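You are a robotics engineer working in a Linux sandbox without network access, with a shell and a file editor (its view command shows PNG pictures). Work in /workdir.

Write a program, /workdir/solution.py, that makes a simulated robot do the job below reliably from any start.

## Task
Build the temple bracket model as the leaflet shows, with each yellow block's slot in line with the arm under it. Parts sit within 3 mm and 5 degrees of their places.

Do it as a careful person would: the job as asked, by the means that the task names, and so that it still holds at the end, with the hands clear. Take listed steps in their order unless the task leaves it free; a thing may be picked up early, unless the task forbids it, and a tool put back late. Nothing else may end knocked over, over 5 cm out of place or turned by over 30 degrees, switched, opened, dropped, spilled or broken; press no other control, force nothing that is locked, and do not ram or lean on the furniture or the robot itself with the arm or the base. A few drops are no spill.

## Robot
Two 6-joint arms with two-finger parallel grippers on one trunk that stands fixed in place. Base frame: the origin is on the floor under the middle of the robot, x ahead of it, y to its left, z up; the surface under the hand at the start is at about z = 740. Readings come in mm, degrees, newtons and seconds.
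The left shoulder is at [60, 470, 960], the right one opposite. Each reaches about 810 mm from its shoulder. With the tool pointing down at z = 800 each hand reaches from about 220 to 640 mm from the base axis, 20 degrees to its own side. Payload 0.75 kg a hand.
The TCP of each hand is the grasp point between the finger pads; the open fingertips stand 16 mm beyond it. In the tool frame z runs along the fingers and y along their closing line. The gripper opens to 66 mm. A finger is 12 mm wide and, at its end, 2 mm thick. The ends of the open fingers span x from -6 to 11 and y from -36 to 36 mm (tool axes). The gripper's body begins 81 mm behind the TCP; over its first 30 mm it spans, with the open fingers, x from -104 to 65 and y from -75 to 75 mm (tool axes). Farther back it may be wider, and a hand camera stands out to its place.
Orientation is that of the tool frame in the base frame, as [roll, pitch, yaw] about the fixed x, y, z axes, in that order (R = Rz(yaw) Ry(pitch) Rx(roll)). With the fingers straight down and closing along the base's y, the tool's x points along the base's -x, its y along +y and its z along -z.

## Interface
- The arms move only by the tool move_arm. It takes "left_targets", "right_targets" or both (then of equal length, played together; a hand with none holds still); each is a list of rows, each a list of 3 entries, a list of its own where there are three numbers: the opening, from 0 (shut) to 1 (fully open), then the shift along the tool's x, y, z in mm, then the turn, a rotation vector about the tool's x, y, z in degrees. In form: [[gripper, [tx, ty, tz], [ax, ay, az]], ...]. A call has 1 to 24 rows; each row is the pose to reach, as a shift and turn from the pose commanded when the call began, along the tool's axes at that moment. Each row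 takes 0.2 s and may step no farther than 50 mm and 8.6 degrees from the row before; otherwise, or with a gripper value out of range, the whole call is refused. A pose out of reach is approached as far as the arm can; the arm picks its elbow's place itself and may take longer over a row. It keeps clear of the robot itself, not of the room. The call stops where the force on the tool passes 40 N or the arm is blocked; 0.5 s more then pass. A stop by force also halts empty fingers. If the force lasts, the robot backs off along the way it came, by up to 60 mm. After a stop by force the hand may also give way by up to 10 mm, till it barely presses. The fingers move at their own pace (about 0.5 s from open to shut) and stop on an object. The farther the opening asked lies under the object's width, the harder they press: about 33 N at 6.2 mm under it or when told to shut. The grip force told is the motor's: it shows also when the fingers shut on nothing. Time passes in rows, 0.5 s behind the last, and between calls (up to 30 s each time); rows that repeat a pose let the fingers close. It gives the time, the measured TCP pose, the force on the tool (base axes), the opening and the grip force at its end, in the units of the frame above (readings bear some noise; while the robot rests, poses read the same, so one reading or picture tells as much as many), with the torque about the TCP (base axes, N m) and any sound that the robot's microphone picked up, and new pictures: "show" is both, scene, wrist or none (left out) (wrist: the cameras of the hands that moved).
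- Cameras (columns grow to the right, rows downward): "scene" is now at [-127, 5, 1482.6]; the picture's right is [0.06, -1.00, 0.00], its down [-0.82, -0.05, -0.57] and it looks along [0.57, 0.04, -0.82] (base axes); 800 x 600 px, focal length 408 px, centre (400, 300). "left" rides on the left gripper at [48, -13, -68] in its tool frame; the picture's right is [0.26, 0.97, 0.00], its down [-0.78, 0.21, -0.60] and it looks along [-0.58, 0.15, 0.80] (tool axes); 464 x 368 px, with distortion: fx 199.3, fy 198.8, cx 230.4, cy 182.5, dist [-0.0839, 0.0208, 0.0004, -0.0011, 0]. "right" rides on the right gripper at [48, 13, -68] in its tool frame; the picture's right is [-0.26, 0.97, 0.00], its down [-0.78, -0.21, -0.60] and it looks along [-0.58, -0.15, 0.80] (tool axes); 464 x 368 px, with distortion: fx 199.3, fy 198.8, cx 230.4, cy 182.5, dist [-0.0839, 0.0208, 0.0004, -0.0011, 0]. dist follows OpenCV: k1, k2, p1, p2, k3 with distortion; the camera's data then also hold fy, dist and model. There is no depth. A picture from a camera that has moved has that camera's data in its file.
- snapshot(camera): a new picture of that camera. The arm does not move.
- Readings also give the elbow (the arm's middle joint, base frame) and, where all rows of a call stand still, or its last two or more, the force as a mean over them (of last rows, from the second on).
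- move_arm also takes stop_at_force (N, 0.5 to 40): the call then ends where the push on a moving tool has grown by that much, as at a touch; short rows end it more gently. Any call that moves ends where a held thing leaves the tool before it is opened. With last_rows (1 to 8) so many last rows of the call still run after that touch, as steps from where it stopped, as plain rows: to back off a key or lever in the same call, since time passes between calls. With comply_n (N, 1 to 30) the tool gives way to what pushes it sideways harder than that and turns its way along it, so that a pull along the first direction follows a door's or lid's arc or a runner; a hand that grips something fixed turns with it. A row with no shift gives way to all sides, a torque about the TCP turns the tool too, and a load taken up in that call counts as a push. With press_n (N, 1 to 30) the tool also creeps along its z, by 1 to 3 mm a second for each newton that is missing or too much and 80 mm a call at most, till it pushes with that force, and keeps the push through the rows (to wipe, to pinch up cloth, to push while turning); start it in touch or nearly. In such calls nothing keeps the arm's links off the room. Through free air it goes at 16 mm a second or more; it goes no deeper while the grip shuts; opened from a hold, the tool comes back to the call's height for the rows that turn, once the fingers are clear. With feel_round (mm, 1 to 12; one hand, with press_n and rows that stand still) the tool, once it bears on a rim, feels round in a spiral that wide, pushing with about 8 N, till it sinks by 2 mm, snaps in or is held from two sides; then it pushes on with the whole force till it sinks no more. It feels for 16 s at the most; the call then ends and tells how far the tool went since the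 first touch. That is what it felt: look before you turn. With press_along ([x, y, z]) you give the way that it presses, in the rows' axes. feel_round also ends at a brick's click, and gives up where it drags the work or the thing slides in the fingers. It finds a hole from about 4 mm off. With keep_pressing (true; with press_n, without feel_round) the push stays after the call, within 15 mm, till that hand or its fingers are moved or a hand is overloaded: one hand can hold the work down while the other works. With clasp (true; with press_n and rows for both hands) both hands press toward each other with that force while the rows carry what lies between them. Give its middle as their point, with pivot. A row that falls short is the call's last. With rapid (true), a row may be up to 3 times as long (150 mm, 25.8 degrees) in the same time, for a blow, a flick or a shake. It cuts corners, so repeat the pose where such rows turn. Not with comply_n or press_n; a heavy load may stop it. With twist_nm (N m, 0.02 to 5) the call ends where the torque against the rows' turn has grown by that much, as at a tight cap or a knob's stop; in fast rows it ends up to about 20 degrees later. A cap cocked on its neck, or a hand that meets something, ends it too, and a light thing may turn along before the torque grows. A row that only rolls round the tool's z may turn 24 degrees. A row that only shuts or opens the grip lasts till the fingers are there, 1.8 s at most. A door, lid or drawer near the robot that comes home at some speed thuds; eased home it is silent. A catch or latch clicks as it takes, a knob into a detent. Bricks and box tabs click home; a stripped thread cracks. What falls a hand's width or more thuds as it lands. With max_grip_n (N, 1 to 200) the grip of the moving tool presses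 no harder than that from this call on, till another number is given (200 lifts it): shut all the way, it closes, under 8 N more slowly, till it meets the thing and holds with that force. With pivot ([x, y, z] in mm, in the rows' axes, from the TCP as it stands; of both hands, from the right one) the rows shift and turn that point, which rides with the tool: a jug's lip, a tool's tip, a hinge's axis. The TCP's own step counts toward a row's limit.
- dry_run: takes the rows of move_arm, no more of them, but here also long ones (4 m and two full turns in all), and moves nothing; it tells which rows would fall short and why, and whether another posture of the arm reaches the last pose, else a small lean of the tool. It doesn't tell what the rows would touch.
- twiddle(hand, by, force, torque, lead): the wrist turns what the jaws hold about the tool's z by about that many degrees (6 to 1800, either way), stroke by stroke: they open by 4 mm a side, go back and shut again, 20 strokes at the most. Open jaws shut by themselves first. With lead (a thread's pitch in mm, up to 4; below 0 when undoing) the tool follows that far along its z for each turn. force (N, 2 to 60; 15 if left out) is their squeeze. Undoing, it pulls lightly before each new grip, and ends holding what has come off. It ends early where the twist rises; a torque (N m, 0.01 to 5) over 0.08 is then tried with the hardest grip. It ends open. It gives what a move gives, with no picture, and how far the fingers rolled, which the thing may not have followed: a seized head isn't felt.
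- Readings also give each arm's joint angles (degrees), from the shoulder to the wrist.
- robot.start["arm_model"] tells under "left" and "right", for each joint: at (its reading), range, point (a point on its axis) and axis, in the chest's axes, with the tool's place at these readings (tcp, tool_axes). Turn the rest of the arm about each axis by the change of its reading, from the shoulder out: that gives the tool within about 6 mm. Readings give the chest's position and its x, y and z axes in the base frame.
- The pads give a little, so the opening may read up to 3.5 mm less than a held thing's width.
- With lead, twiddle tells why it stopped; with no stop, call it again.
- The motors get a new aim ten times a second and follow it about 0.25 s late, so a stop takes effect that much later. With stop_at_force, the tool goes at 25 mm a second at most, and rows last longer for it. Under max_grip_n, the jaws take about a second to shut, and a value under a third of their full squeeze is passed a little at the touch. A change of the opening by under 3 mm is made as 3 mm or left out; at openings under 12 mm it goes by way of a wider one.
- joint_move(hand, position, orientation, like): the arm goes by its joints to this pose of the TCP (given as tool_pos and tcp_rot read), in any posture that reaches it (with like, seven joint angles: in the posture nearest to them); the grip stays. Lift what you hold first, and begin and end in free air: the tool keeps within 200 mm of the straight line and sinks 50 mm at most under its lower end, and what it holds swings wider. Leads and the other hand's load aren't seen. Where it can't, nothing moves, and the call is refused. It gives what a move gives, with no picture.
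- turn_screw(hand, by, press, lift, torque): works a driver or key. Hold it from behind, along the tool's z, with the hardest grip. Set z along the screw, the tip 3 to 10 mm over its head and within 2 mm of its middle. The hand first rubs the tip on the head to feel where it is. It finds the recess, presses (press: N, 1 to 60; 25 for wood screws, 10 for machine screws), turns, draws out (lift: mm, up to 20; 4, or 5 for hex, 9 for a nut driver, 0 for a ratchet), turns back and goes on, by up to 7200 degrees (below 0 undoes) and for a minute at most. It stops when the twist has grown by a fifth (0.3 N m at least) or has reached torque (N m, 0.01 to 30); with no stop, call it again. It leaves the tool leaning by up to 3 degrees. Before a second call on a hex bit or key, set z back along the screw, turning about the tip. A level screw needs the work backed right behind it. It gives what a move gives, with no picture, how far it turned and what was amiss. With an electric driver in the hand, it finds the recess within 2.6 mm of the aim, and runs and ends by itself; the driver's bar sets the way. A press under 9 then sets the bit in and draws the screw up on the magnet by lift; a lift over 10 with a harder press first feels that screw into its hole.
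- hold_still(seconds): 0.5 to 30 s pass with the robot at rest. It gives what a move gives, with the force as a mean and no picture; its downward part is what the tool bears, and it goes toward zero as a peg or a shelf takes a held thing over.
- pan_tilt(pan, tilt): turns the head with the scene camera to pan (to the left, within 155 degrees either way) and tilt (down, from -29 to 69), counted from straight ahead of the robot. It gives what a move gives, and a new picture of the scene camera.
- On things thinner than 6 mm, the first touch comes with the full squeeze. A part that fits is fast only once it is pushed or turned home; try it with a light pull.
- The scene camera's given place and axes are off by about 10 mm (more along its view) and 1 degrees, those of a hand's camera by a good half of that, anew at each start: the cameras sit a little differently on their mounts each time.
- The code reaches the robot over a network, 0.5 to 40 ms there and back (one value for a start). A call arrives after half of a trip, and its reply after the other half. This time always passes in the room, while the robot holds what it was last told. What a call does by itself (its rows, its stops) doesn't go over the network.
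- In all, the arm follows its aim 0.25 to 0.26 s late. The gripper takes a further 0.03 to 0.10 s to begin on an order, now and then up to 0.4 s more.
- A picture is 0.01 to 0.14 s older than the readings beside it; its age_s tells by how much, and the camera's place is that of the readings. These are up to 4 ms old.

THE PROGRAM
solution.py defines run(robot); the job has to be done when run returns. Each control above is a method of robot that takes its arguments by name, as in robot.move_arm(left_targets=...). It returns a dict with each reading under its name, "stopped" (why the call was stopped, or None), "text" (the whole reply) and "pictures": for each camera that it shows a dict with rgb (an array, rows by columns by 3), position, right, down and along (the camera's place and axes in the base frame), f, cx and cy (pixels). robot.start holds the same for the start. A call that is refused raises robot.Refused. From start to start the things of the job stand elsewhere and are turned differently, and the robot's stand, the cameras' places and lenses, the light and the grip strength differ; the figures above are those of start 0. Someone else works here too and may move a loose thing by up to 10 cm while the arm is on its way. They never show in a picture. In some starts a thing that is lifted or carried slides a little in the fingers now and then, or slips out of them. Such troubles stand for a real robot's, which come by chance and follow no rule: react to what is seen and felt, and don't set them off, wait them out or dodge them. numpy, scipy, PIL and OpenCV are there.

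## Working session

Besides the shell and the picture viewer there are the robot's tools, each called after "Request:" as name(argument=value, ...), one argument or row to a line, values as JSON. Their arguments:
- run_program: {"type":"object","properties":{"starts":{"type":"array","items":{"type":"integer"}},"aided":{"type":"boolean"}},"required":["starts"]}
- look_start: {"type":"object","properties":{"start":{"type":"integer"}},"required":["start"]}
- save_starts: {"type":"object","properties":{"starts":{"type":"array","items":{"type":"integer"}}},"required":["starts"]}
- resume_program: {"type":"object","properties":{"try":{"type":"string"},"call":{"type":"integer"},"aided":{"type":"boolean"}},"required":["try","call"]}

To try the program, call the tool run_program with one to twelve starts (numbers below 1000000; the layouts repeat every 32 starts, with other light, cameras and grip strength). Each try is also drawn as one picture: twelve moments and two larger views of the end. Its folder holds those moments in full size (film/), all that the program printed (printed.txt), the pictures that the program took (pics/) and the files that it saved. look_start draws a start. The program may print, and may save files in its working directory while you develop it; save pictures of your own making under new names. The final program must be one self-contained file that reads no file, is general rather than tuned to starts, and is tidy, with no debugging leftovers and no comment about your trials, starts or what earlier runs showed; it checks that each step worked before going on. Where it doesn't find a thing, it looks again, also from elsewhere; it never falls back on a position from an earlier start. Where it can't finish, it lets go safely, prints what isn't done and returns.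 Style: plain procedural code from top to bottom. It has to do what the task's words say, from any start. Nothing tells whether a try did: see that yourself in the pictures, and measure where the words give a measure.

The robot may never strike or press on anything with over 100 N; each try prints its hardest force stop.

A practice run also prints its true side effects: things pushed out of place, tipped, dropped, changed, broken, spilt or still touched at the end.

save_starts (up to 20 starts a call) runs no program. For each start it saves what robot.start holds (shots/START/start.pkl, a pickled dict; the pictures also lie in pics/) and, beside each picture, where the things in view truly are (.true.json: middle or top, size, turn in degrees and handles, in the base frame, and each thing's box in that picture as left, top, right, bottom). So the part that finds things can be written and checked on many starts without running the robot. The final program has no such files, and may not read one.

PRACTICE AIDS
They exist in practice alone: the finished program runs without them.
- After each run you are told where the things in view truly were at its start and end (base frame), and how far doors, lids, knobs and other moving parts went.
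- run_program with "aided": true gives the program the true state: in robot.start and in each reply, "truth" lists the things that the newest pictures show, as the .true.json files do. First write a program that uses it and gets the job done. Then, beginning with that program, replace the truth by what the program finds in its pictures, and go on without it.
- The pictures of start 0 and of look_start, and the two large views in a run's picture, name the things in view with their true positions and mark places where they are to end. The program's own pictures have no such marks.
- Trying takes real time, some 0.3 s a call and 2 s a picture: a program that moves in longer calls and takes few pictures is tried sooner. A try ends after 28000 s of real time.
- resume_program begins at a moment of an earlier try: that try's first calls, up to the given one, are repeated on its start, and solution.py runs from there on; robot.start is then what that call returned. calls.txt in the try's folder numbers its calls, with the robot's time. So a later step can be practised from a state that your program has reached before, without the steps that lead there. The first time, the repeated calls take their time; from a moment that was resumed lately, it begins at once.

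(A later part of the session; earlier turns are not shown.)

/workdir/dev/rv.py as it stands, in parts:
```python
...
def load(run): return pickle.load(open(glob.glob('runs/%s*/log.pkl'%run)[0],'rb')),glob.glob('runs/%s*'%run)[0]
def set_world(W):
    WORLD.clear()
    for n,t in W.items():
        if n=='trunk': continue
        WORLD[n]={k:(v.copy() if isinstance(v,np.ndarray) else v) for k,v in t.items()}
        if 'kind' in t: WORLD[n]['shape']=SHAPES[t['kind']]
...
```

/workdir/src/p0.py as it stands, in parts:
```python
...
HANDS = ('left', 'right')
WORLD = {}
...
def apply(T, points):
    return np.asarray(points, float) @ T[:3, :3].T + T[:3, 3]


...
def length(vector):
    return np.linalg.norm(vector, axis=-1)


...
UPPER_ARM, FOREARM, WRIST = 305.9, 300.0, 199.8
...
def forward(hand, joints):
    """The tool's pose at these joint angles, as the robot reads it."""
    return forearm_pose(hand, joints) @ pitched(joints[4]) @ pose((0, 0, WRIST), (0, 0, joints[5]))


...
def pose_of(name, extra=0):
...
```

View /workdir/pics/a.png

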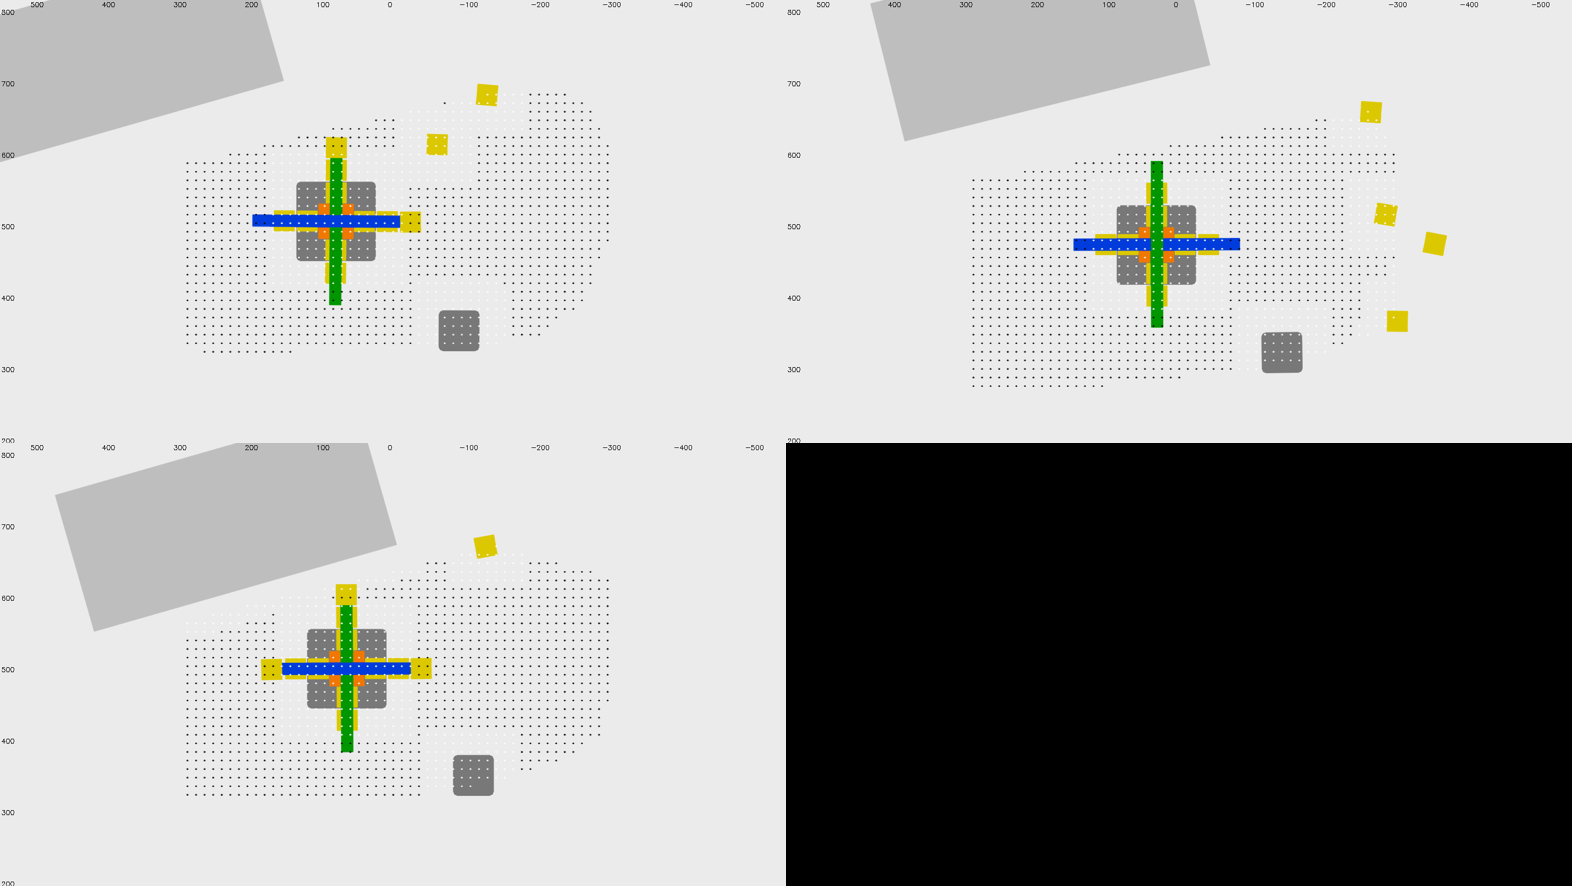

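```bash
cd /workdir && python3 - <<'E'
import pickle
s=pickle.load(open('shots/3/start.pkl','rb'))
m=s['arm_model']['right']
for j in (m['joints'] if 'joints' in m else m): print(j)
E
cat > dev/y3.py <<'E'
from rv import *
for run in sys.argv[1:]:
    L,d=load(run); tr=[t for l in L if l[0]=='truth' for t in l[2] if t['name']=='red column'][-1]['centre']
    set_world(L[-1][2]); off=pose_of('base')[:3,3]-(tr[0],tr[1],740)
    print(run,'map offset',off)
    for hand in HANDS:
        R=[]
        for l in L:
            if l[0]=='look' and l[1][0]['camera']==hand and l[5].get('base',{}).get('expected',0)>40 and l[5]['base']['share']>.7:
                set_world(l[3]); q=WORLD[hand]['joints']; F=forward(hand,q); T=pose_of(hand)
                w=apply(F,(0,0,-WRIST))-WORLD[hand]['shoulder']; u=w/length(w)
                R.append(np.r_[q[2],T[:3,3]-off-F[:3,3],(apply(T,(0,0,-WRIST))-off-apply(F,(0,0,-WRIST)))@u,(T[:3,3]-off-F[:3,3])@u])
        R=np.array(R); print(' ',hand,'final error',WORLD[hand]['error'][:9].round(1))
        for a,b in((0,25),(25,40),(40,60),(60,90),(90,160)):
            k=(R[:,0]>=a)&(R[:,0]<b)
            if k.any(): print('     elbow',a,b,k.sum(),'tcp err',R[k,1:4].mean(0).round(1),'wrist radial %.1f tcp radial %.1f sd %.1f'%(R[k,4].mean(),R[k,5].mean(),R[k,5].std()))
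E
python3 dev/y3.py 022_start3 022_start5 022_start9 022_start4
```

```text
at
range
point
axis
slides
tcp
tool_axes
022_start3 map offset [-9.5  0.  -0. ]
  left final error [ 0.7  0.   0.4 -2.7 -0.  -1.2 -7.9  5.2  2.6]
     elbow 25 40 7 tcp err [-0.3  4.4  1.9] wrist radial -1.0 tcp radial -2.3 sd 1.3
     elbow 40 60 80 tcp err [-0.7  5.8  0. ] wrist radial -2.6 tcp radial -4.4 sd 2.4
     elbow 60 90 15 tcp err [ 0.5  8.6 -0.5] wrist radial -3.5 tcp radial -6.1 sd 5.6
     elbow 90 160 2 tcp err [2.8 4.5 3.2] wrist radial 0.0 tcp radial 2.4 sd 0.0
  right final error [  1.    0.9  -1.3  -4.3  -3.3  -0.6 -28.7   1.2   1.3]
     elbow 25 40 8 tcp err [-8.6  5.9 -5.9] wrist radial -13.9 tcp radial -5.6 sd 1.4
     elbow 40 60 10 tcp err [-12.4  10.1  -0.8] wrist radial -11.0 tcp radial 0.3 sd 7.8
     elbow 60 90 11 tcp err [-6.1  5.4 -2.6] wrist radial -11.5 tcp radial -2.0 sd 2.6
022_start5 map offset [ 7.5  2.  -0. ]
  left final error [-0.3  0.1  0.   0.5 -1.1 -1.7  2.4  2.8  0. ]
     elbow 25 40 16 tcp err [-3.4 -2.3 -0.2] wrist radial -4.7 tcp radial -0.3 sd 0.5
     elbow 40 60 44 tcp err [-2.3 -2.1 -0.5] wrist radial -2.2 tcp radial 0.3 sd 1.3
     elbow 60 90 8 tcp err [-3.3 -2.8 -1.3] wrist radial -1.7 tcp radial 0.8 sd 1.0
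     elbow 90 160 4 tcp err [-2.4 -0.2 -1.6] wrist radial -3.7 tcp radial -1.1 sd 2.5
  right final error [ 0.2  0.5 -0.9 -0.1 -1.2  3.9  0.1  1.2  1.5]
     elbow 0 25 2 tcp err [-5.8  6.2  2.8] wrist radial -1.5 tcp radial 3.3 sd 0.2
     elbow 25 40 26 tcp err [-2.9  3.1  1.3] wrist radial -3.7 tcp radial 0.9 sd 1.6
     elbow 40 60 10 tcp err [-2.   2.6  0.5] wrist radial -3.6 tcp radial 1.1 sd 1.5
     elbow 60 90 2 tcp err [-0.8  0.8 -1.3] wrist radial -4.3 tcp radial -0.3 sd 1.4
     elbow 90 160 8 tcp err [-3.9  4.2  0. ] wrist radial -3.4 tcp radial 1.6 sd 1.8
022_start9 map offset [-15.5 -15.    0. ]
  left final error [ -0.3   0.1  -0.1   0.4   1.1  -0.4 -11.9 -13.1   0.8]
     elbow 0 25 1 tcp err [-0.5  2.7 -0.4] wrist radial 1.5 tcp radial -2.3 sd 0.0
     elbow 25 40 17 tcp err [-0.3  2.7 -0.8] wrist radial 2.7 tcp radial -2.1 sd 0.4
     elbow 40 60 67 tcp err [-0.2  3.1 -0.5] wrist radial 2.3 tcp radial -2.3 sd 0.8
     elbow 60 90 17 tcp err [ 1.3  2.8 -0.9] wrist radial 1.3 tcp radial -2.1 sd 0.5
     elbow 90 160 6 tcp err [-0.6  1.7 -0.7] wrist radial 3.5 tcp radial -1.5 sd 1.0
  right final error [ -0.6   0.2  -0.5   1.9   1.4   2.9 -15.3 -16.9   0.3]
     elbow 25 40 19 tcp err [ 1.5 -6.2  1.4] wrist radial -0.7 tcp radial -2.1 sd 0.8
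     elbow 40 60 24 tcp err [ 1.4 -6.5 -0.7] wrist radial -0.5 tcp radial -4.0 sd 2.1
     elbow 60 90 13 tcp err [ 2.8 -5.6  1.8] wrist radial 0.1 tcp radial -1.9 sd 2.5
022_start4 map offset [17.5 12.   0. ]
  left final error [-1.1  0.4 -0.4  3.4 -1.7  1.9 10.6  9.8  1. ]
     elbow 25 40 10 tcp err [-1.  -7.7 -0.4] wrist radial -2.1 tcp radial 5.4 sd 3.5
     elbow 40 60 83 tcp err [-1.4 -7.1 -0.9] wrist radial -2.7 tcp radial 4.0 sd 3.2
     elbow 60 90 23 tcp err [-2.7 -9.3  1.9] wrist radial -0.4 tcp radial 6.6 sd 2.3
     elbow 90 160 3 tcp err [-4.2  0.4 -4.2] wrist radial -5.4 tcp radial -4.4 sd 0.1
  right final error [-0.4  0.6 -1.   1.  -0.  -3.  12.4  9.2  1.1]
     elbow 0 25 2 tcp err [-1.2 -2.4  2.1] wrist radial -3.5 tcp radial -1.6 sd 0.2
     elbow 25 40 11 tcp err [-0.9 -2.9  2.1] wrist radial -3.9 tcp radial -1.9 sd 1.7
     elbow 40 60 10 tcp err [-3.6 -2.   0.7] wrist radial -4.1 tcp radial -3.3 sd 1.9
     elbow 60 90 21 tcp err [-1.1 -1.4  0. ] wrist radial -2.0 tcp radial -1.6 sd 1.0
```

```bash
cd /workdir && python3 - <<'E'
import pickle
s=pickle.load(open('shots/3/start.pkl','rb'))
m=s['arm_model']['right']
print(m['range'],m['at'])
E
grep -h "SHORT\|DESYNC" runs/02*/trace.txt | cut -c1-170 | head -20; cat > dev/y4.py <<'E'
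from rv import *
R=[]
for d in glob.glob('runs/02[012]*'):
    L=pickle.load(open(d+'/log.pkl','rb'))
    for l in L:
        if l[0]=='move' and l[7] and l[5] is not None: R.append(np.r_[l[3][2],l[4]-l[3],l[5][2]])
R=np.array(R)
for a,b in((0,16),(16,20),(20,25),(25,30),(30,40),(40,60),(60,160)):
    k=(R[:,0]>=a)&(R[:,0]<b); print(a,b,k.sum(),R[k,1:7].mean(0),R[k,1:7].std(0))
E
python3 dev/y4.py
```

```text
[[-175.0, 175.0], [-104.0, 70.0], [0.0, 0.0], [2.0, 178.0], [-175.0, 175.0], [-105.0, 126.0], [-175.0, 175.0]] [41.44, 10.61, 0.0, 80.66, 0.09, 90.08, 41.06]
[488 676] DESYNC [ 0.2  0.9 -2.1 -1.2  0.8 -0. ]
0 16 1 [-0.03 -0.22  1.07  0.43 -0.49 -0.06] [0. 0. 0. 0. 0. 0.]
16 20 3 [ 0.08  0.06  0.09 -0.18  0.27  0.2 ] [0.08 0.06 0.14 0.16 0.08 0.13]
20 25 23 [ 0.08  0.07  0.19 -0.08  0.02 -0.04] [0.11 0.34 0.64 0.32 0.36 0.32]
25 30 88 [ 0.01 -0.04  0.17 -0.04  0.01 -0.01] [0.1  0.28 0.49 0.28 0.33 0.23]
30 40 678 [0.01 0.02 0.03 0.   0.05 0.  ] [0.08 0.23 0.41 0.25 0.34 0.23]
40 60 1648 [ 0.    0.02  0.03 -0.02  0.02  0.  ] [0.1  0.17 0.29 0.21 0.28 0.2 ]
60 160 1525 [-0.   -0.03 -0.04  0.01 -0.05 -0.  ] [0.17 0.2  0.25 0.25 0.26 0.3 ]
```

```bash
cd /workdir; wc -l src/*.py; cat src/p0.py
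```

```text
  331 src/p0.py
  378 src/p1.py
  226 src/p2.py
  257 src/p3.py
  223 src/p4.py
  144 src/p5.py
  171 src/p6.py
 1730 total
"""Builds the temple bracket model with two arms.

The program keeps a map of solids (WORLD): the parts, the base, the leaflet and the two hands. Every picture
of a hand camera is explained by fitting the edges of these solids, which also tells where the hands truly
are. Lengths are in mm, angles in degrees, and a pose is a 4 x 4 matrix.
"""
import itertools

import cv2
import numpy as np
from scipy.linalg import block_diag
from scipy.spatial import ConvexHull
from scipy.spatial.transform import Rotation

TABLE = 740.0
HANDS = ('left', 'right')
WORLD = {}


# ---------------------------------------------------------------- poses

def pose(shift=(0, 0, 0), turn=(0, 0, 0)):
    """A pose from a shift and a rotation vector or matrix."""
    T = np.eye(4)
    T[:3, 3] = shift
    T[:3, :3] = cv2.Rodrigues(np.radians(np.array(turn, float)))[0] if np.ndim(turn) == 1 else turn
    return T


def yawed(angle):
    return pose(turn=(0, 0, angle))


def pitched(angle):
    return pose(turn=(0, angle, 0))


def raised(T, height):
    return pose((0, 0, height)) @ T


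def inverse(T):
    return pose(-T[:3, :3].T @ T[:3, 3], T[:3, :3].T)


def apply(T, points):
    return np.asarray(points, float) @ T[:3, :3].T + T[:3, 3]


def as_vector(T):
    return np.r_[T[:3, 3], Rotation.from_matrix(T[:3, :3]).as_rotvec(degrees=True)]


def as_pose(vector):
    return pose(vector[:3], vector[3:])


def length(vector):
    return np.linalg.norm(vector, axis=-1)


def first(entry):
    return entry[0]


# ---------------------------------------------------------------- shapes, each a union of convex pieces

def loft(*levels):
    """Corners of rectangles, each given as (z, half width) or as (z, x from, x to, y from, y to)."""
    corners = []
    for z, *sides in levels:
        x0, x1, y0, y1 = sides if len(sides) == 4 else (-sides[0], sides[0]) * 2
        corners += [(x0, y0, z), (x1, y0, z), (x1, y1, z), (x0, y1, z)]
    return np.array(corners, float)


def box(x0, x1, y0, y1, z0, z1):
    return loft((z0, x0, x1, y0, y1), (z1, x0, x1, y0, y1))


def around(piece, count):
    return [apply(yawed(360 / count * k), piece) for k in range(count)]


def plate(half, radius, height):
    corner = [(half - radius * (1 - np.cos(a)), half - radius * (1 - np.sin(a)), z)
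              for a in (0, np.pi / 4, np.pi / 2) for z in (0, height)]
    return np.vstack(around(corner, 4))


def arm_pieces(half, notch_on_top):
    notch = [(9.65, 20), (8.35, 18.7), (8.35, 0)] if notch_on_top else [(8.35, 20), (8.35, 1.3), (9.65, 0)]
    side = [(half - 23.3, 0), (half - 13.7, 1.3), (half - 5.7, 4.4), (half, 11), (half, 20)] + notch
    wing = np.array([(x, y, z) for y in (-8, 8) for x, z in side])
    peg = loft((20, 3.5), (24.7, 3.5), (26, 2.2)) + (half - 12, 0, 0)
    return around(wing, 2) + around(peg, 2) + [box(-8.35, 8.35, -8, 8, *((0, 10) if notch_on_top else (10, 20)))]


def solid(pieces, colour=None, pitch=1.2):
    """Face planes and sample points along the edges of a shape."""
    planes, points, along, normals = [], [], [], []
    for corners in pieces:
        faces = ConvexHull(corners).equations
        faces = faces[np.unique(faces.round(4) + 0.0, axis=0, return_index=True)[1]]
        planes.append(faces)
        touches = abs(corners @ faces[:, :3].T + faces[:, 3]) < 1e-3
        for i, j in itertools.combinations(range(len(corners)), 2):
            shared = faces[touches[i] & touches[j], :3]
            if len(shared) >= 2:
                edge = corners[j] - corners[i]
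                count = int(np.ceil(length(edge) / pitch))
                points += [corners[i] + edge * (k + 0.5) / count for k in range(count)]
                along += [edge / length(edge)] * count
                normals += [shared[:2]] * count
    corners = np.vstack(pieces)
    low, high = corners.min(0), corners.max(0)
    return dict(pieces=pieces, colour=colour, planes=planes, points=np.array(points), along=np.array(along),
                normals=np.array(normals), rank=np.arange(len(points)) * 0.618 % 1, low=low, high=high,
                skin=np.vstack([corners, points[::4]]), middle=(low + high) / 2, radius=length(high - low) / 2)


BASE_TOP, HOLDER_TOP, COLUMN_FOOT, COLUMN_TOP = 27.3, 21.3, 16.4, 77.0
ARM_HALVES = {'short': 52, 'middle': 84, 'long': 116}
PARTS = {'column': 1, 'capital': 1, 'block': 12,
         **{f'{size} {colour}': 1 for size in ARM_HALVES for colour in ('blue', 'green')}}
FINGERTIP = np.array([(-2.6, 0, 16), (7.3, 0, 16), (-2.6, 1.8, 16), (7.3, 1.8, 16),
                      (-19.2, 4.6, -30), (14.0, 4.6, -30), (-19.2, 22.2, -30), (16.4, 22.2, -30)])
FINGER_ROOT = loft((-30, -19.2, 17, 4.6, 23), (-40, -23, 19.5, 5.5, 28), (-81, -34, 19.5, 9, 30))
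SHAPES = {
    'base': solid([plate(55, 5, 8.5), loft((8.5, 32.3), (BASE_TOP, 26.4))], 'grey'),
    'holder': solid([plate(28, 5.5, 3), box(-16.2, 16.2, -16.2, 16.2, 3, HOLDER_TOP)], 'grey'),
    'column': solid([loft((0, 8.9), (1.5, 10.4), (COLUMN_FOOT, 10.4)),
                     np.vstack(around([(18, 0, COLUMN_FOOT), (16.55, 0, 76), (15.8, 0, COLUMN_TOP)], 32)),
                     loft((COLUMN_TOP, 7), (86.5, 7), (88, 5.5))], 'red'),
    'capital': solid([loft((0, 17), (12, 24), (17, 24))] + around(
        loft((17, 8.35, 24, 8.35, 24), (27.5, 8.35, 24, 8.35, 24), (29, 9.85, 24, 9.85, 24)), 4), 'orange'),
    'block': solid([loft((0, 10.5), (6.5, 14), (10, 14))] + around(
        loft((10, -14, 14, 8.35, 14), (16.5, -14, 14, 8.35, 14), (18, -14, 14, 9.85, 14)), 2), 'yellow'),
    **{f'{size} {colour}': solid(arm_pieces(half, colour == 'blue'), colour)
       for size, half in ARM_HALVES.items() for colour in ('blue', 'green')},
    'leaflet': solid([loft((0, -8, 190, -220, 220), (6, -8, 190, -220, 220), (265, 143, 160, -220, 220))], pitch=3),
    'table': solid([box(100, 1100, -800, 800, -30, 0)], pitch=100),
    'finger +': solid([FINGERTIP, FINGER_ROOT], pitch=0.8),
    'finger -': solid([FINGERTIP * (1, -1, 1), FINGER_ROOT * (1, -1, 1)], pitch=0.8),
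    'fingertips': solid([(FINGERTIP + (0, 33, 0)) * (1, side, 1) for side in (1, -1)], 'dark', 0.8),
    'palm': solid([box(-42, 36, -80, 80, -135, -77), box(-113, -42, -28, 28, -155, -77),
                   box(-35, 35, -42, 42, -230, -135)], pitch=2.5),
    'camera': solid([box(-16, 16, -16, 16, -30, 3)], pitch=1.5),
    'forearm': solid([box(-32, 32, -32, 32, -300, 0)], pitch=3),
}
SHAPES['fingertips']['rank'][SHAPES['fingertips']['points'][:, 2] < -24] = np.inf


def symmetries(kind):
    return [yawed(angle) for angle in range(0, 360, 90 if kind in ('column', 'capital') else 180)]


def rests(kind):
    """The ways in which a part can lie on the table, upright first."""
    tilts = {'block': (61.7, 90), 'capital': (59.7, 90), 'column': (91.4,)}.get(kind, (90,))
    turns = {'block': (0, 90), 'column': range(0, 90, 15)}.get(kind, (0,))
    tipped = [pose(turn=(tilt, 0, 0)) @ yawed(turn) for tilt in tilts for turn in turns]
    return [np.eye(4)] + tipped + [pose(turn=(180, 0, 0))] * (kind != 'column')


def aligned(T, own, axis):
    """T, turned just enough for the nearest of its `own` directions to lie along an axis of its frame."""
    directions = own @ T[:3, :3].T
    cross = np.cross(directions[directions[:, axis].argmax()], np.eye(3)[axis])
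    turn = cross * np.degrees(np.arcsin(length(cross))) / max(length(cross), 1e-9)
    return pose(T[:3, 3], pose(turn=turn)[:3, :3] @ T[:3, :3])


def levelled(kind, T):
    """T with the part lying flat on the table."""
    T = aligned(T, np.array([(rest @ turn)[2, :3] for rest in rests(kind) for turn in symmetries(kind)]), 2)
    return raised(T, TABLE - apply(T, SHAPES[kind]['skin'])[:, 2].min())


def is_upright(T):
    return T[2, 2] > 0.9


def grip_width(kind, grasp):
    """How wide a part is between the fingers, with the tool at pose `grasp` on it."""
    return {'column': 34, 'capital': 48, 'block': 28}.get(kind, 20 if abs(grasp[2, 1]) > 0.7 else 16)


def gap(movers, obstacles, enough):
    """The least distance between two lists of (shape, pose), or `enough` where it is larger."""
    middles = np.array([apply(T, shape['middle']) for shape, T in obstacles])
    radii = np.array([shape['radius'] for shape, _ in obstacles])
    least = enough
    for mover, where in movers:
        apart = length(middles - apply(where, mover['middle'])) - radii - mover['radius']
        for obstacle, T in itertools.compress(obstacles, apart < least):
            between = inverse(T) @ where
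            for one, other, M in ((mover, obstacle, between), (obstacle, mover, inverse(between))):
                points = apply(M, one['skin'])
                points = points[((points > other['low'] - least) & (points < other['high'] + least)).all(1)]
                if len(points):
                    least = min(least, *((points @ f[:, :3].T + f[:, 3]).max(1).min() for f in other['planes']))
                if least < 0:
                    return least
    return least


# ---------------------------------------------------------------- the arms' geometry

UPPER_ARM, FOREARM, WRIST = 305.9, 300.0, 199.8
JOINT_LOW = np.array([-170, -85, 15, -165, 10, -168])
JOINT_HIGH = np.array([170, 79.5, 155, 165, 121, 168])
DOWN = pitched(180)
HAND_OUTLINE = np.vstack([loft((16, -6, 11, -36, 36), (-30, -20, 17, -55, 55), (-81, -42, 36, -75, 75)),
                          box(-104, 65, -25, 25, -125, -81), box(30, 65, -25, 25, -81, -55),
                          box(-36, 36, -40, 40, -165, -140)])


def forearm_pose(hand, joints):
    return (pose(WORLD[hand]['shoulder'], (0, 0, joints[0])) @ pitched(joints[1])
            @ pose((0, 0, UPPER_ARM), (0, joints[2], 0)) @ pose((0, 0, FOREARM), (0, 0, joints[3])))


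def forward(hand, joints):
    """The tool's pose at these joint angles, as the robot reads it."""
    return forearm_pose(hand, joints) @ pitched(joints[4]) @ pose((0, 0, WRIST), (0, 0, joints[5]))


def backward(hand, T):
    """The joint angles for a read pose; out of reach, the elbow comes out straight."""
    wrist = apply(T, (0, 0, -WRIST)) - WORLD[hand]['shoulder']
    bend = np.arccos(np.clip((wrist @ wrist - UPPER_ARM ** 2 - FOREARM ** 2) / (2 * UPPER_ARM * FOREARM), -1, 1))
    lean = (np.arctan2(length(wrist[:2]), wrist[2])
            - np.arctan2(FOREARM * np.sin(bend), UPPER_ARM + FOREARM * np.cos(bend)))
    waist, lean, bend = np.degrees([np.arctan2(wrist[1], wrist[0]), lean, bend])
    M = (yawed(waist) @ pitched(lean + bend))[:3, :3].T @ T[:3, :3]
    last = np.arctan2(M[1, 2], M[0, 2]), np.arccos(np.clip(M[2, 2], -1, 1)), np.arctan2(M[2, 1], -M[2, 0])
    return np.r_[waist, lean, bend, np.degrees(last)]


def true_tool(hand, joints, offset=0):
    """Where the tool truly is. An arm's 15 errors: six at its joints, three at its shoulder, six at its tool."""
    error = WORLD[hand]['error'] + offset
    return pose(error[6:9]) @ forward(hand, joints + error[:6]) @ as_pose(error[9:])


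def joints_for(hand, T):
    """The joint readings at which the tool is truly at T."""
    error = WORLD[hand]['error']
    return backward(hand, pose(-error[6:9]) @ T @ inverse(as_pose(error[9:]))) - error[:6]


def meets_trunk(hand, joints, points=HAND_OUTLINE):
    """Whether points that ride on the tool come too close to the robot's own body."""
    x, _, z = apply(forward(hand, joints), points).T
    return ((x < 184) & (z < 853)).any()


def strain(hand, T):
    """How awkward a tool pose is for an arm; infinite where it can't be reached."""
    joints = joints_for(hand, T)
    room = np.minimum(joints - JOINT_LOW, JOINT_HIGH - joints)
    if room.min() < 0 or meets_trunk(hand, joints):
        return np.inf
    return (np.maximum(0, 1 - room / (20, 8, 25, 120, 25, 40)) ** 2).sum()


# ---------------------------------------------------------------- the map

def add_thing(kind, on, home, play, name=None):
    """Enters a thing that rests at pose `home` on another one (None: the table), give or take `play`.

    On the table and in a hand the play counts along their axes, elsewhere along the thing's own.
    """
    name = name or next(n for n in (f'{kind} {k}' for k in itertools.count(1)) if n not in WORLD)
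    axes = np.kron(np.eye(2), home[:3, :3] if on is None or on in HANDS else np.eye(3))
    WORLD[name] = dict(kind=kind, shape=SHAPES[kind], on=on, home=home, offset=np.zeros(6),
                       doubt=axes.T @ np.diag(np.square(play) + 1e-6) @ axes)
    return name


def table_play(shift, turn):
    return shift, shift, 0.15, 0.15, 0.15, turn


def pose_of(name, extra=0):
    if name is None:
        return np.eye(4)
    thing = WORLD[name]
    if name in HANDS:
        return true_tool(name, thing['joints'], thing['offset'] + extra)
    return pose_of(thing['on']) @ thing['home'] @ as_pose(thing['offset'] + extra)


def lineage(name):
    """A thing and all that carries it."""
    return [] if name is None else [name] + lineage(WORLD[name]['on'])


def things():
    return [name for name in WORLD if name not in HANDS]


def held_by(hand):
    return [name for name in things() if WORLD[name]['on'] == hand]


def loose_parts():
    return [name for name in things() if WORLD[name]['on'] is None and WORLD[name]['kind'] in PARTS]


def bodies_of(names):
    return [(WORLD[name]['shape'], pose_of(name)) for name in names]


def gripper_bodies(hand, T, width):
    """Fingers, palm and camera with the tool at T."""
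    return [(SHAPES['finger +'], T @ pose((0, width / 2, 0))), (SHAPES['finger -'], T @ pose((0, -width / 2, 0))),
            (SHAPES['palm'], T), (SHAPES['camera'], T @ WORLD[hand]['mount'])]


def hand_bodies(hand, T=None, width=None):
    """Gripper and forearm with the tool at T (left out: as they are now)."""
    T = pose_of(hand) if T is None else T
    joints = joints_for(hand, T)
    forearm = T @ inverse(forward(hand, joints)) @ forearm_pose(hand, joints)
    return gripper_bodies(hand, T, width or WORLD[hand]['width']) + [(SHAPES['forearm'], forearm)]


def other_hand(hand):
    return HANDS[1 - HANDS.index(hand)]
```

```bash
cd /workdir; cat src/p4.py
```

```text
# ---------------------------------------------------------------- choosing grasps

FINGER_ROOM = 6.0
TRIED = []


def reaching(along, tips, tilt):
    """The tool's pose with its pads at x = `along`, closing along y, and the fingertips at height `tips`."""
    T = pitched(-tilt) @ DOWN
    return pose((along - apply(T, (2.3, 0, 9))[0], 0, tips - apply(T, FINGERTIP)[:, 2].min())) @ T


def upright_styles(kind):
    """Poses of the tool on a part, each with a cost. The fingers close on two of its upright sides."""
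    tilts = (-45, -30, -15, 0, 10, 20, 30, 38, 45, 52)
    if kind == 'block':
        sites = [(0, 0, 0, 4.5), (0.8, 90, 0, 3.5)]
    elif kind in ('column', 'capital'):
        sites, tilts = [(0, 0, 0, 55 if kind == 'column' else 8)], tilts + (-60, 60, 70)
    else:
        sites = [(along / 100 + (along / 60) ** 4 + tips / 20, 0, side * along, tips)
                 for along in (17, 26, 36, 44, 60, 76, 92) if along < SHAPES[kind]['high'][0]
                 for side in (1, -1) for tips in (5, 10.5)]
    return [(cost + ((tilt - 10) / 50) ** 2, yawed(heading) @ reaching(along, tips, tilt))
            for (cost, heading, along, tips), tilt in itertools.product(sites, tilts)]


def lying_styles(kind, up):
    """The same for a part that has tipped over; `up` is the vertical in its frame."""
    centre, closings, sites = (0, 0, 50 if kind == 'column' else 14 if kind == 'capital' else 10), np.eye(3)[:2], [0]
    if kind == 'column':
        closings = np.cross([up], (0, 0, 1))
    elif kind not in ('block', 'capital'):
        closings = np.eye(3)[1:]
        sites = [along for along in (-58, -40, -26, -17, 17, 26, 40, 58) if abs(along) < SHAPES[kind]['high'][0] - 25]
    styles = []
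    for closing, along, tilt in itertools.product(np.r_[closings, -closings], sites, (-30, -15, 0, 15, 30, 45)):
        if abs(closing @ up) < 0.4:
            closing, ahead = (axis / length(axis) for axis in (closing, np.cross(closing, up)))
            frame = pose(centre, np.c_[ahead, closing, np.cross(ahead, closing)])
            styles.append(((along / 60) ** 2 + ((tilt - 10) / 50) ** 2, frame @ reaching(along, -4, tilt)))
    return styles


def crowding(hand, T, width, obstacles):
    """How close the opened hand comes to other things on its way down to T; infinite where it is too close."""
    fingers, rest = 8, 25
    for height in (0, 18, 40):
        bodies = hand_bodies(hand, raised(T, height), width + 2 * FINGER_ROOM)
        fingers = gap(bodies[:2], obstacles, fingers)
        rest = gap(bodies[2:], obstacles + bodies_of(['table']), rest)
        if fingers < 1 or rest < 6 or apply(bodies[0][1], FINGERTIP)[:, 2].min() < TABLE + 2.5:
            return np.inf
    return 3 * (1 - fingers / 8) ** 2 + 2 * (1 - rest / 25) ** 2


def reach_cost(hand, T):
    return max(strain(hand, T), strain(hand, raised(T, 40)))


def bodies_besides(part):
    return bodies_of(name for name in things() if name not in (part, 'table'))


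def manner(hand, grasp):
    """What tells one way of holding a part from another: the hand, its tilt and how deep it reaches."""
    return hand, *grasp[2].round(1)


def holds(kind, T, obstacles):
    """For each hand and style: the cost of holding a part at pose T so, the hand, and the better way round.

    What has been tried in vain costs more.
    """
    styles, turns = (upright_styles(kind), symmetries(kind)) if is_upright(T) else (lying_styles(kind, T[2, :3]), [np.eye(4)])
    for hand, (cost, style) in itertools.product(HANDS, styles):
        best = (np.inf, hand, style)
        for grasp in sorted((turn @ style for turn in turns), key=lambda G: reach_cost(hand, T @ G)):
            total = cost / 2 + TRIED.count(manner(hand, style)) / 2 + reach_cost(hand, T @ grasp)
            if total < best[0]:
                best = min(best, (total + crowding(hand, T @ grasp, grip_width(kind, grasp), obstacles), hand, grasp), key=first)
        yield best


def cheapest(options, count):
    return sorted((option for option in options if option[0] < np.inf), key=first)[:count]


def on_table(shape, T):
    """Whether a shape lies among the places where things stood at first, and so clear of the table's edges."""
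    sides = WORLD['table']['sides']
    return (apply(T, shape['skin'])[:, :2] @ sides[:, :2].T + sides[:, 2]).max() < 3


def free_places(part, rest, room):
    """Poses on the table at which a part that lies as in `rest` has so much room all round."""
    kind, shape, obstacles = WORLD[part]['kind'], WORLD[part]['shape'], bodies_besides(part)
    x, y = pose_of('base')[:2, 3]
    for spot in itertools.product(x + np.arange(-200, 100, room + 4), y + np.arange(-390, 391, room + 6)):
        if gap([(SHAPES['block'], pose((*spot, TABLE)))], obstacles, room) >= room:
            for heading in range(0, 360 // len(symmetries(kind)) if is_upright(rest) else 360, 30):
                T = levelled(kind, pose((*spot, 0), (0, 0, heading)) @ rest)
                if on_table(shape, T) and gap([(shape, T)], obstacles, room) >= room:
                    yield T


def plan_relay(part, picks, places, room, later=()):
    """A carry to a free spot where one of the `places` holds can take the part up again, also when the `later`
    bodies have been added."""
    kind, obstacles = WORLD[part]['kind'], bodies_besides(part)
    options, plans = [], []
    for T in free_places(part, np.eye(4), room):
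        down, up = (cheapest([(cost + reach_cost(hand, T @ turn @ grasp), hand, grasp, turn @ grasp)
                              for cost, hand, grasp in choices for turn in symmetries(kind)], 1)
                    for choices in (picks, places))
        if down and up:
            options.append((down[0][0] + up[0][0], T, down[0], up[0]))
    for cost, T, (_, hand, grasp, relabelled), (_, taker, _, taken) in cheapest(options, 400):
        if plans and cost > min(plans, key=first)[0]:
            break
        width = grip_width(kind, grasp)
        cost += crowding(hand, T @ relabelled, width, obstacles) + crowding(taker, T @ taken, width, obstacles + list(later))
        plans.append((cost, [(pick, hand, grasp, relabelled), (set_down, T)]))
    return cheapest(plans, 1)


def leave_room(kind, giver, given, taken):
    """Whether two hands can hold a part at once with these grasps, and each can back off along its fingers."""
    for backs in ((0, 0), (20, 0), (0, 20), (45, 0), (0, 45)):
        one, other = (gripper_bodies(hand, grasp @ pose((0, 0, -back)), grip_width(kind, grasp) + 2 * FINGER_ROOM)
                      for hand, grasp, back in zip((giver, other_hand(giver)), (given, taken), backs))
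        if gap(one[2:], other, 18) < 18 or gap(one[:2], other[2:], 18) < 18 or gap(one[:2], other[:2], 4) < 4:
            return False
    return True


def meeting_pose(part, giver, given, taken):
    """A pose of the part in free air at which both hands reach their grasps, with its cost."""
    taker, obstacles, options = other_hand(giver), bodies_besides(part) + bodies_of(['table']), []
    for spot, heading, tilt, roll in itertools.product(((310, 0, 960), (330, 0, 1080)), range(-120, 121, 30),
                                                       range(0, 101, 25), range(0, 360, 30)):
        T = pose(spot, (0, 0, heading)) @ pitched(-tilt) @ DOWN @ yawed(roll) @ pose(turn=given[:3, :3].T)
        cost = strain(giver, T @ given) + (spot[2] - 960) / 200
        if cost < 3:
            options.append((cost + max(strain(taker, T @ taken @ pose((0, 0, -back))) for back in (0, 65)), T))
    for cost, T in cheapest(options, 20):
        giving = hand_bodies(giver, T @ given)
        taking = [body for back in (0, 65) for body in hand_bodies(taker, T @ taken @ pose((0, 0, -back)), FULL_OPENING)]
        if gap(giving + taking + [(WORLD[part]['shape'], T)], obstacles, 40) >= 40 and gap(giving[4:], taking, 40) >= 40:
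            return cost, T
    return np.inf, None


def can_set_down(grasp):
    """Whether a part that is held so can be set upright on the table."""
    return abs(grasp[2, 1]) < 0.2 and grasp[2, 2] < 0 and -0.72 < grasp[2, 0] < 0.52


def plan_handover(part, picks, places):
    """A carry in which one hand passes the part to the other, to go on to its seat or to be set down upright."""
    kind = WORLD[part]['kind']
    takes = [(cost, hand, grasp, []) for cost, hand, grasp in places]
    if not is_upright(pose_of(part)):
        takes += [(cost + 2, hand, grasp, [(put_away,)])
                  for hand in HANDS for cost, grasp in upright_styles(kind) if can_set_down(grasp)]
    pairs = [(taking + giving, giver, given, turn @ grasp, grasp, then)
             for (giving, giver, given), (taking, taker, grasp, then) in itertools.product(picks, takes) if giver != taker
             for turn in symmetries(kind) if given[:3, 2] @ (turn @ grasp)[:3, 2] < 0.3]
    plans = []
    for cost, giver, given, taken, relabelled, then in cheapest(pairs, 3000):
        if len(plans) < 8 and leave_room(kind, giver, given, taken):
            strained, T = meeting_pose(part, giver, given, taken)
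            plans += cheapest([(cost + strained, [(pick, giver, given, given), (hand_over, T, taken, relabelled)] + then)], 1)
    return cheapest(plans, 1)


def plan(candidates, seat):
    """The next carry toward a seat: the part, and its moves, each a function with its further arguments.

    The part goes there directly, by way of a spot on the table, or from hand to hand. Failing all that, it is
    put somewhere else.
    """
    kind, last_resort = WORLD[candidates[0]]['kind'], []
    at_seat = list(holds(kind, seat, bodies_besides(candidates[0])))
    places = cheapest(at_seat, 60)
    for part in candidates if places else ():
        at_part = list(holds(kind, pose_of(part), bodies_besides(part)))
        picks = cheapest(at_part, 40)
        if not picks:
            continue
        if is_upright(pose_of(part)):
            plans = cheapest([(taken[0] + left[0], [(pick, *taken[1:], left[2])]) for taken, left in zip(at_part, at_seat)], 1)
            detour = 6.5 if kind == 'column' else 1.5
            if not plans or plans[0][0] > picks[0][0] + places[0][0] + detour:
                plans += [(cost + detour, moves) for cost, moves in plan_relay(part, picks[:3], places[:4], 22)]
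            plans = plans or plan_relay(part, picks[:3], places[:4], 9)
        else:
            plans = [(cost, [(pick, hand, grasp, grasp), (put_away,)]) for cost, hand, grasp in picks if can_set_down(grasp)]
        plans = plans or plan_handover(part, picks, places)
        if plans:
            return part, cheapest(plans, 1)[0][1]
        _, hand, grasp = picks[0]
        last_resort.append((part, [(pick, hand, grasp, grasp), (put_away,)]))
    if not last_resort:
        raise Setback(f'no grasp on the {kind} is free')
    return last_resort[0]


def model_before(step):
    """The model's bodies as they will stand when a step is due."""
    poses, bodies = {'base': pose_of('base')}, []
    for name, kind, carrier, home, _ in itertools.takewhile(lambda other: other[0] != step[0], leaflet_steps()):
        poses[name] = poses[carrier] @ home
        bodies.append((SHAPES[kind], poses[name]))
    return bodies


def hemmed_in(part, step):
    """Whether the model will have left no easy grasp on a loose part when a step is due."""
    obstacles = model_before(step) + bodies_of(['leaflet', 'base'])
    return not any(cost < 2.5 for cost, *_ in holds(WORLD[part]['kind'], pose_of(part), obstacles))
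```

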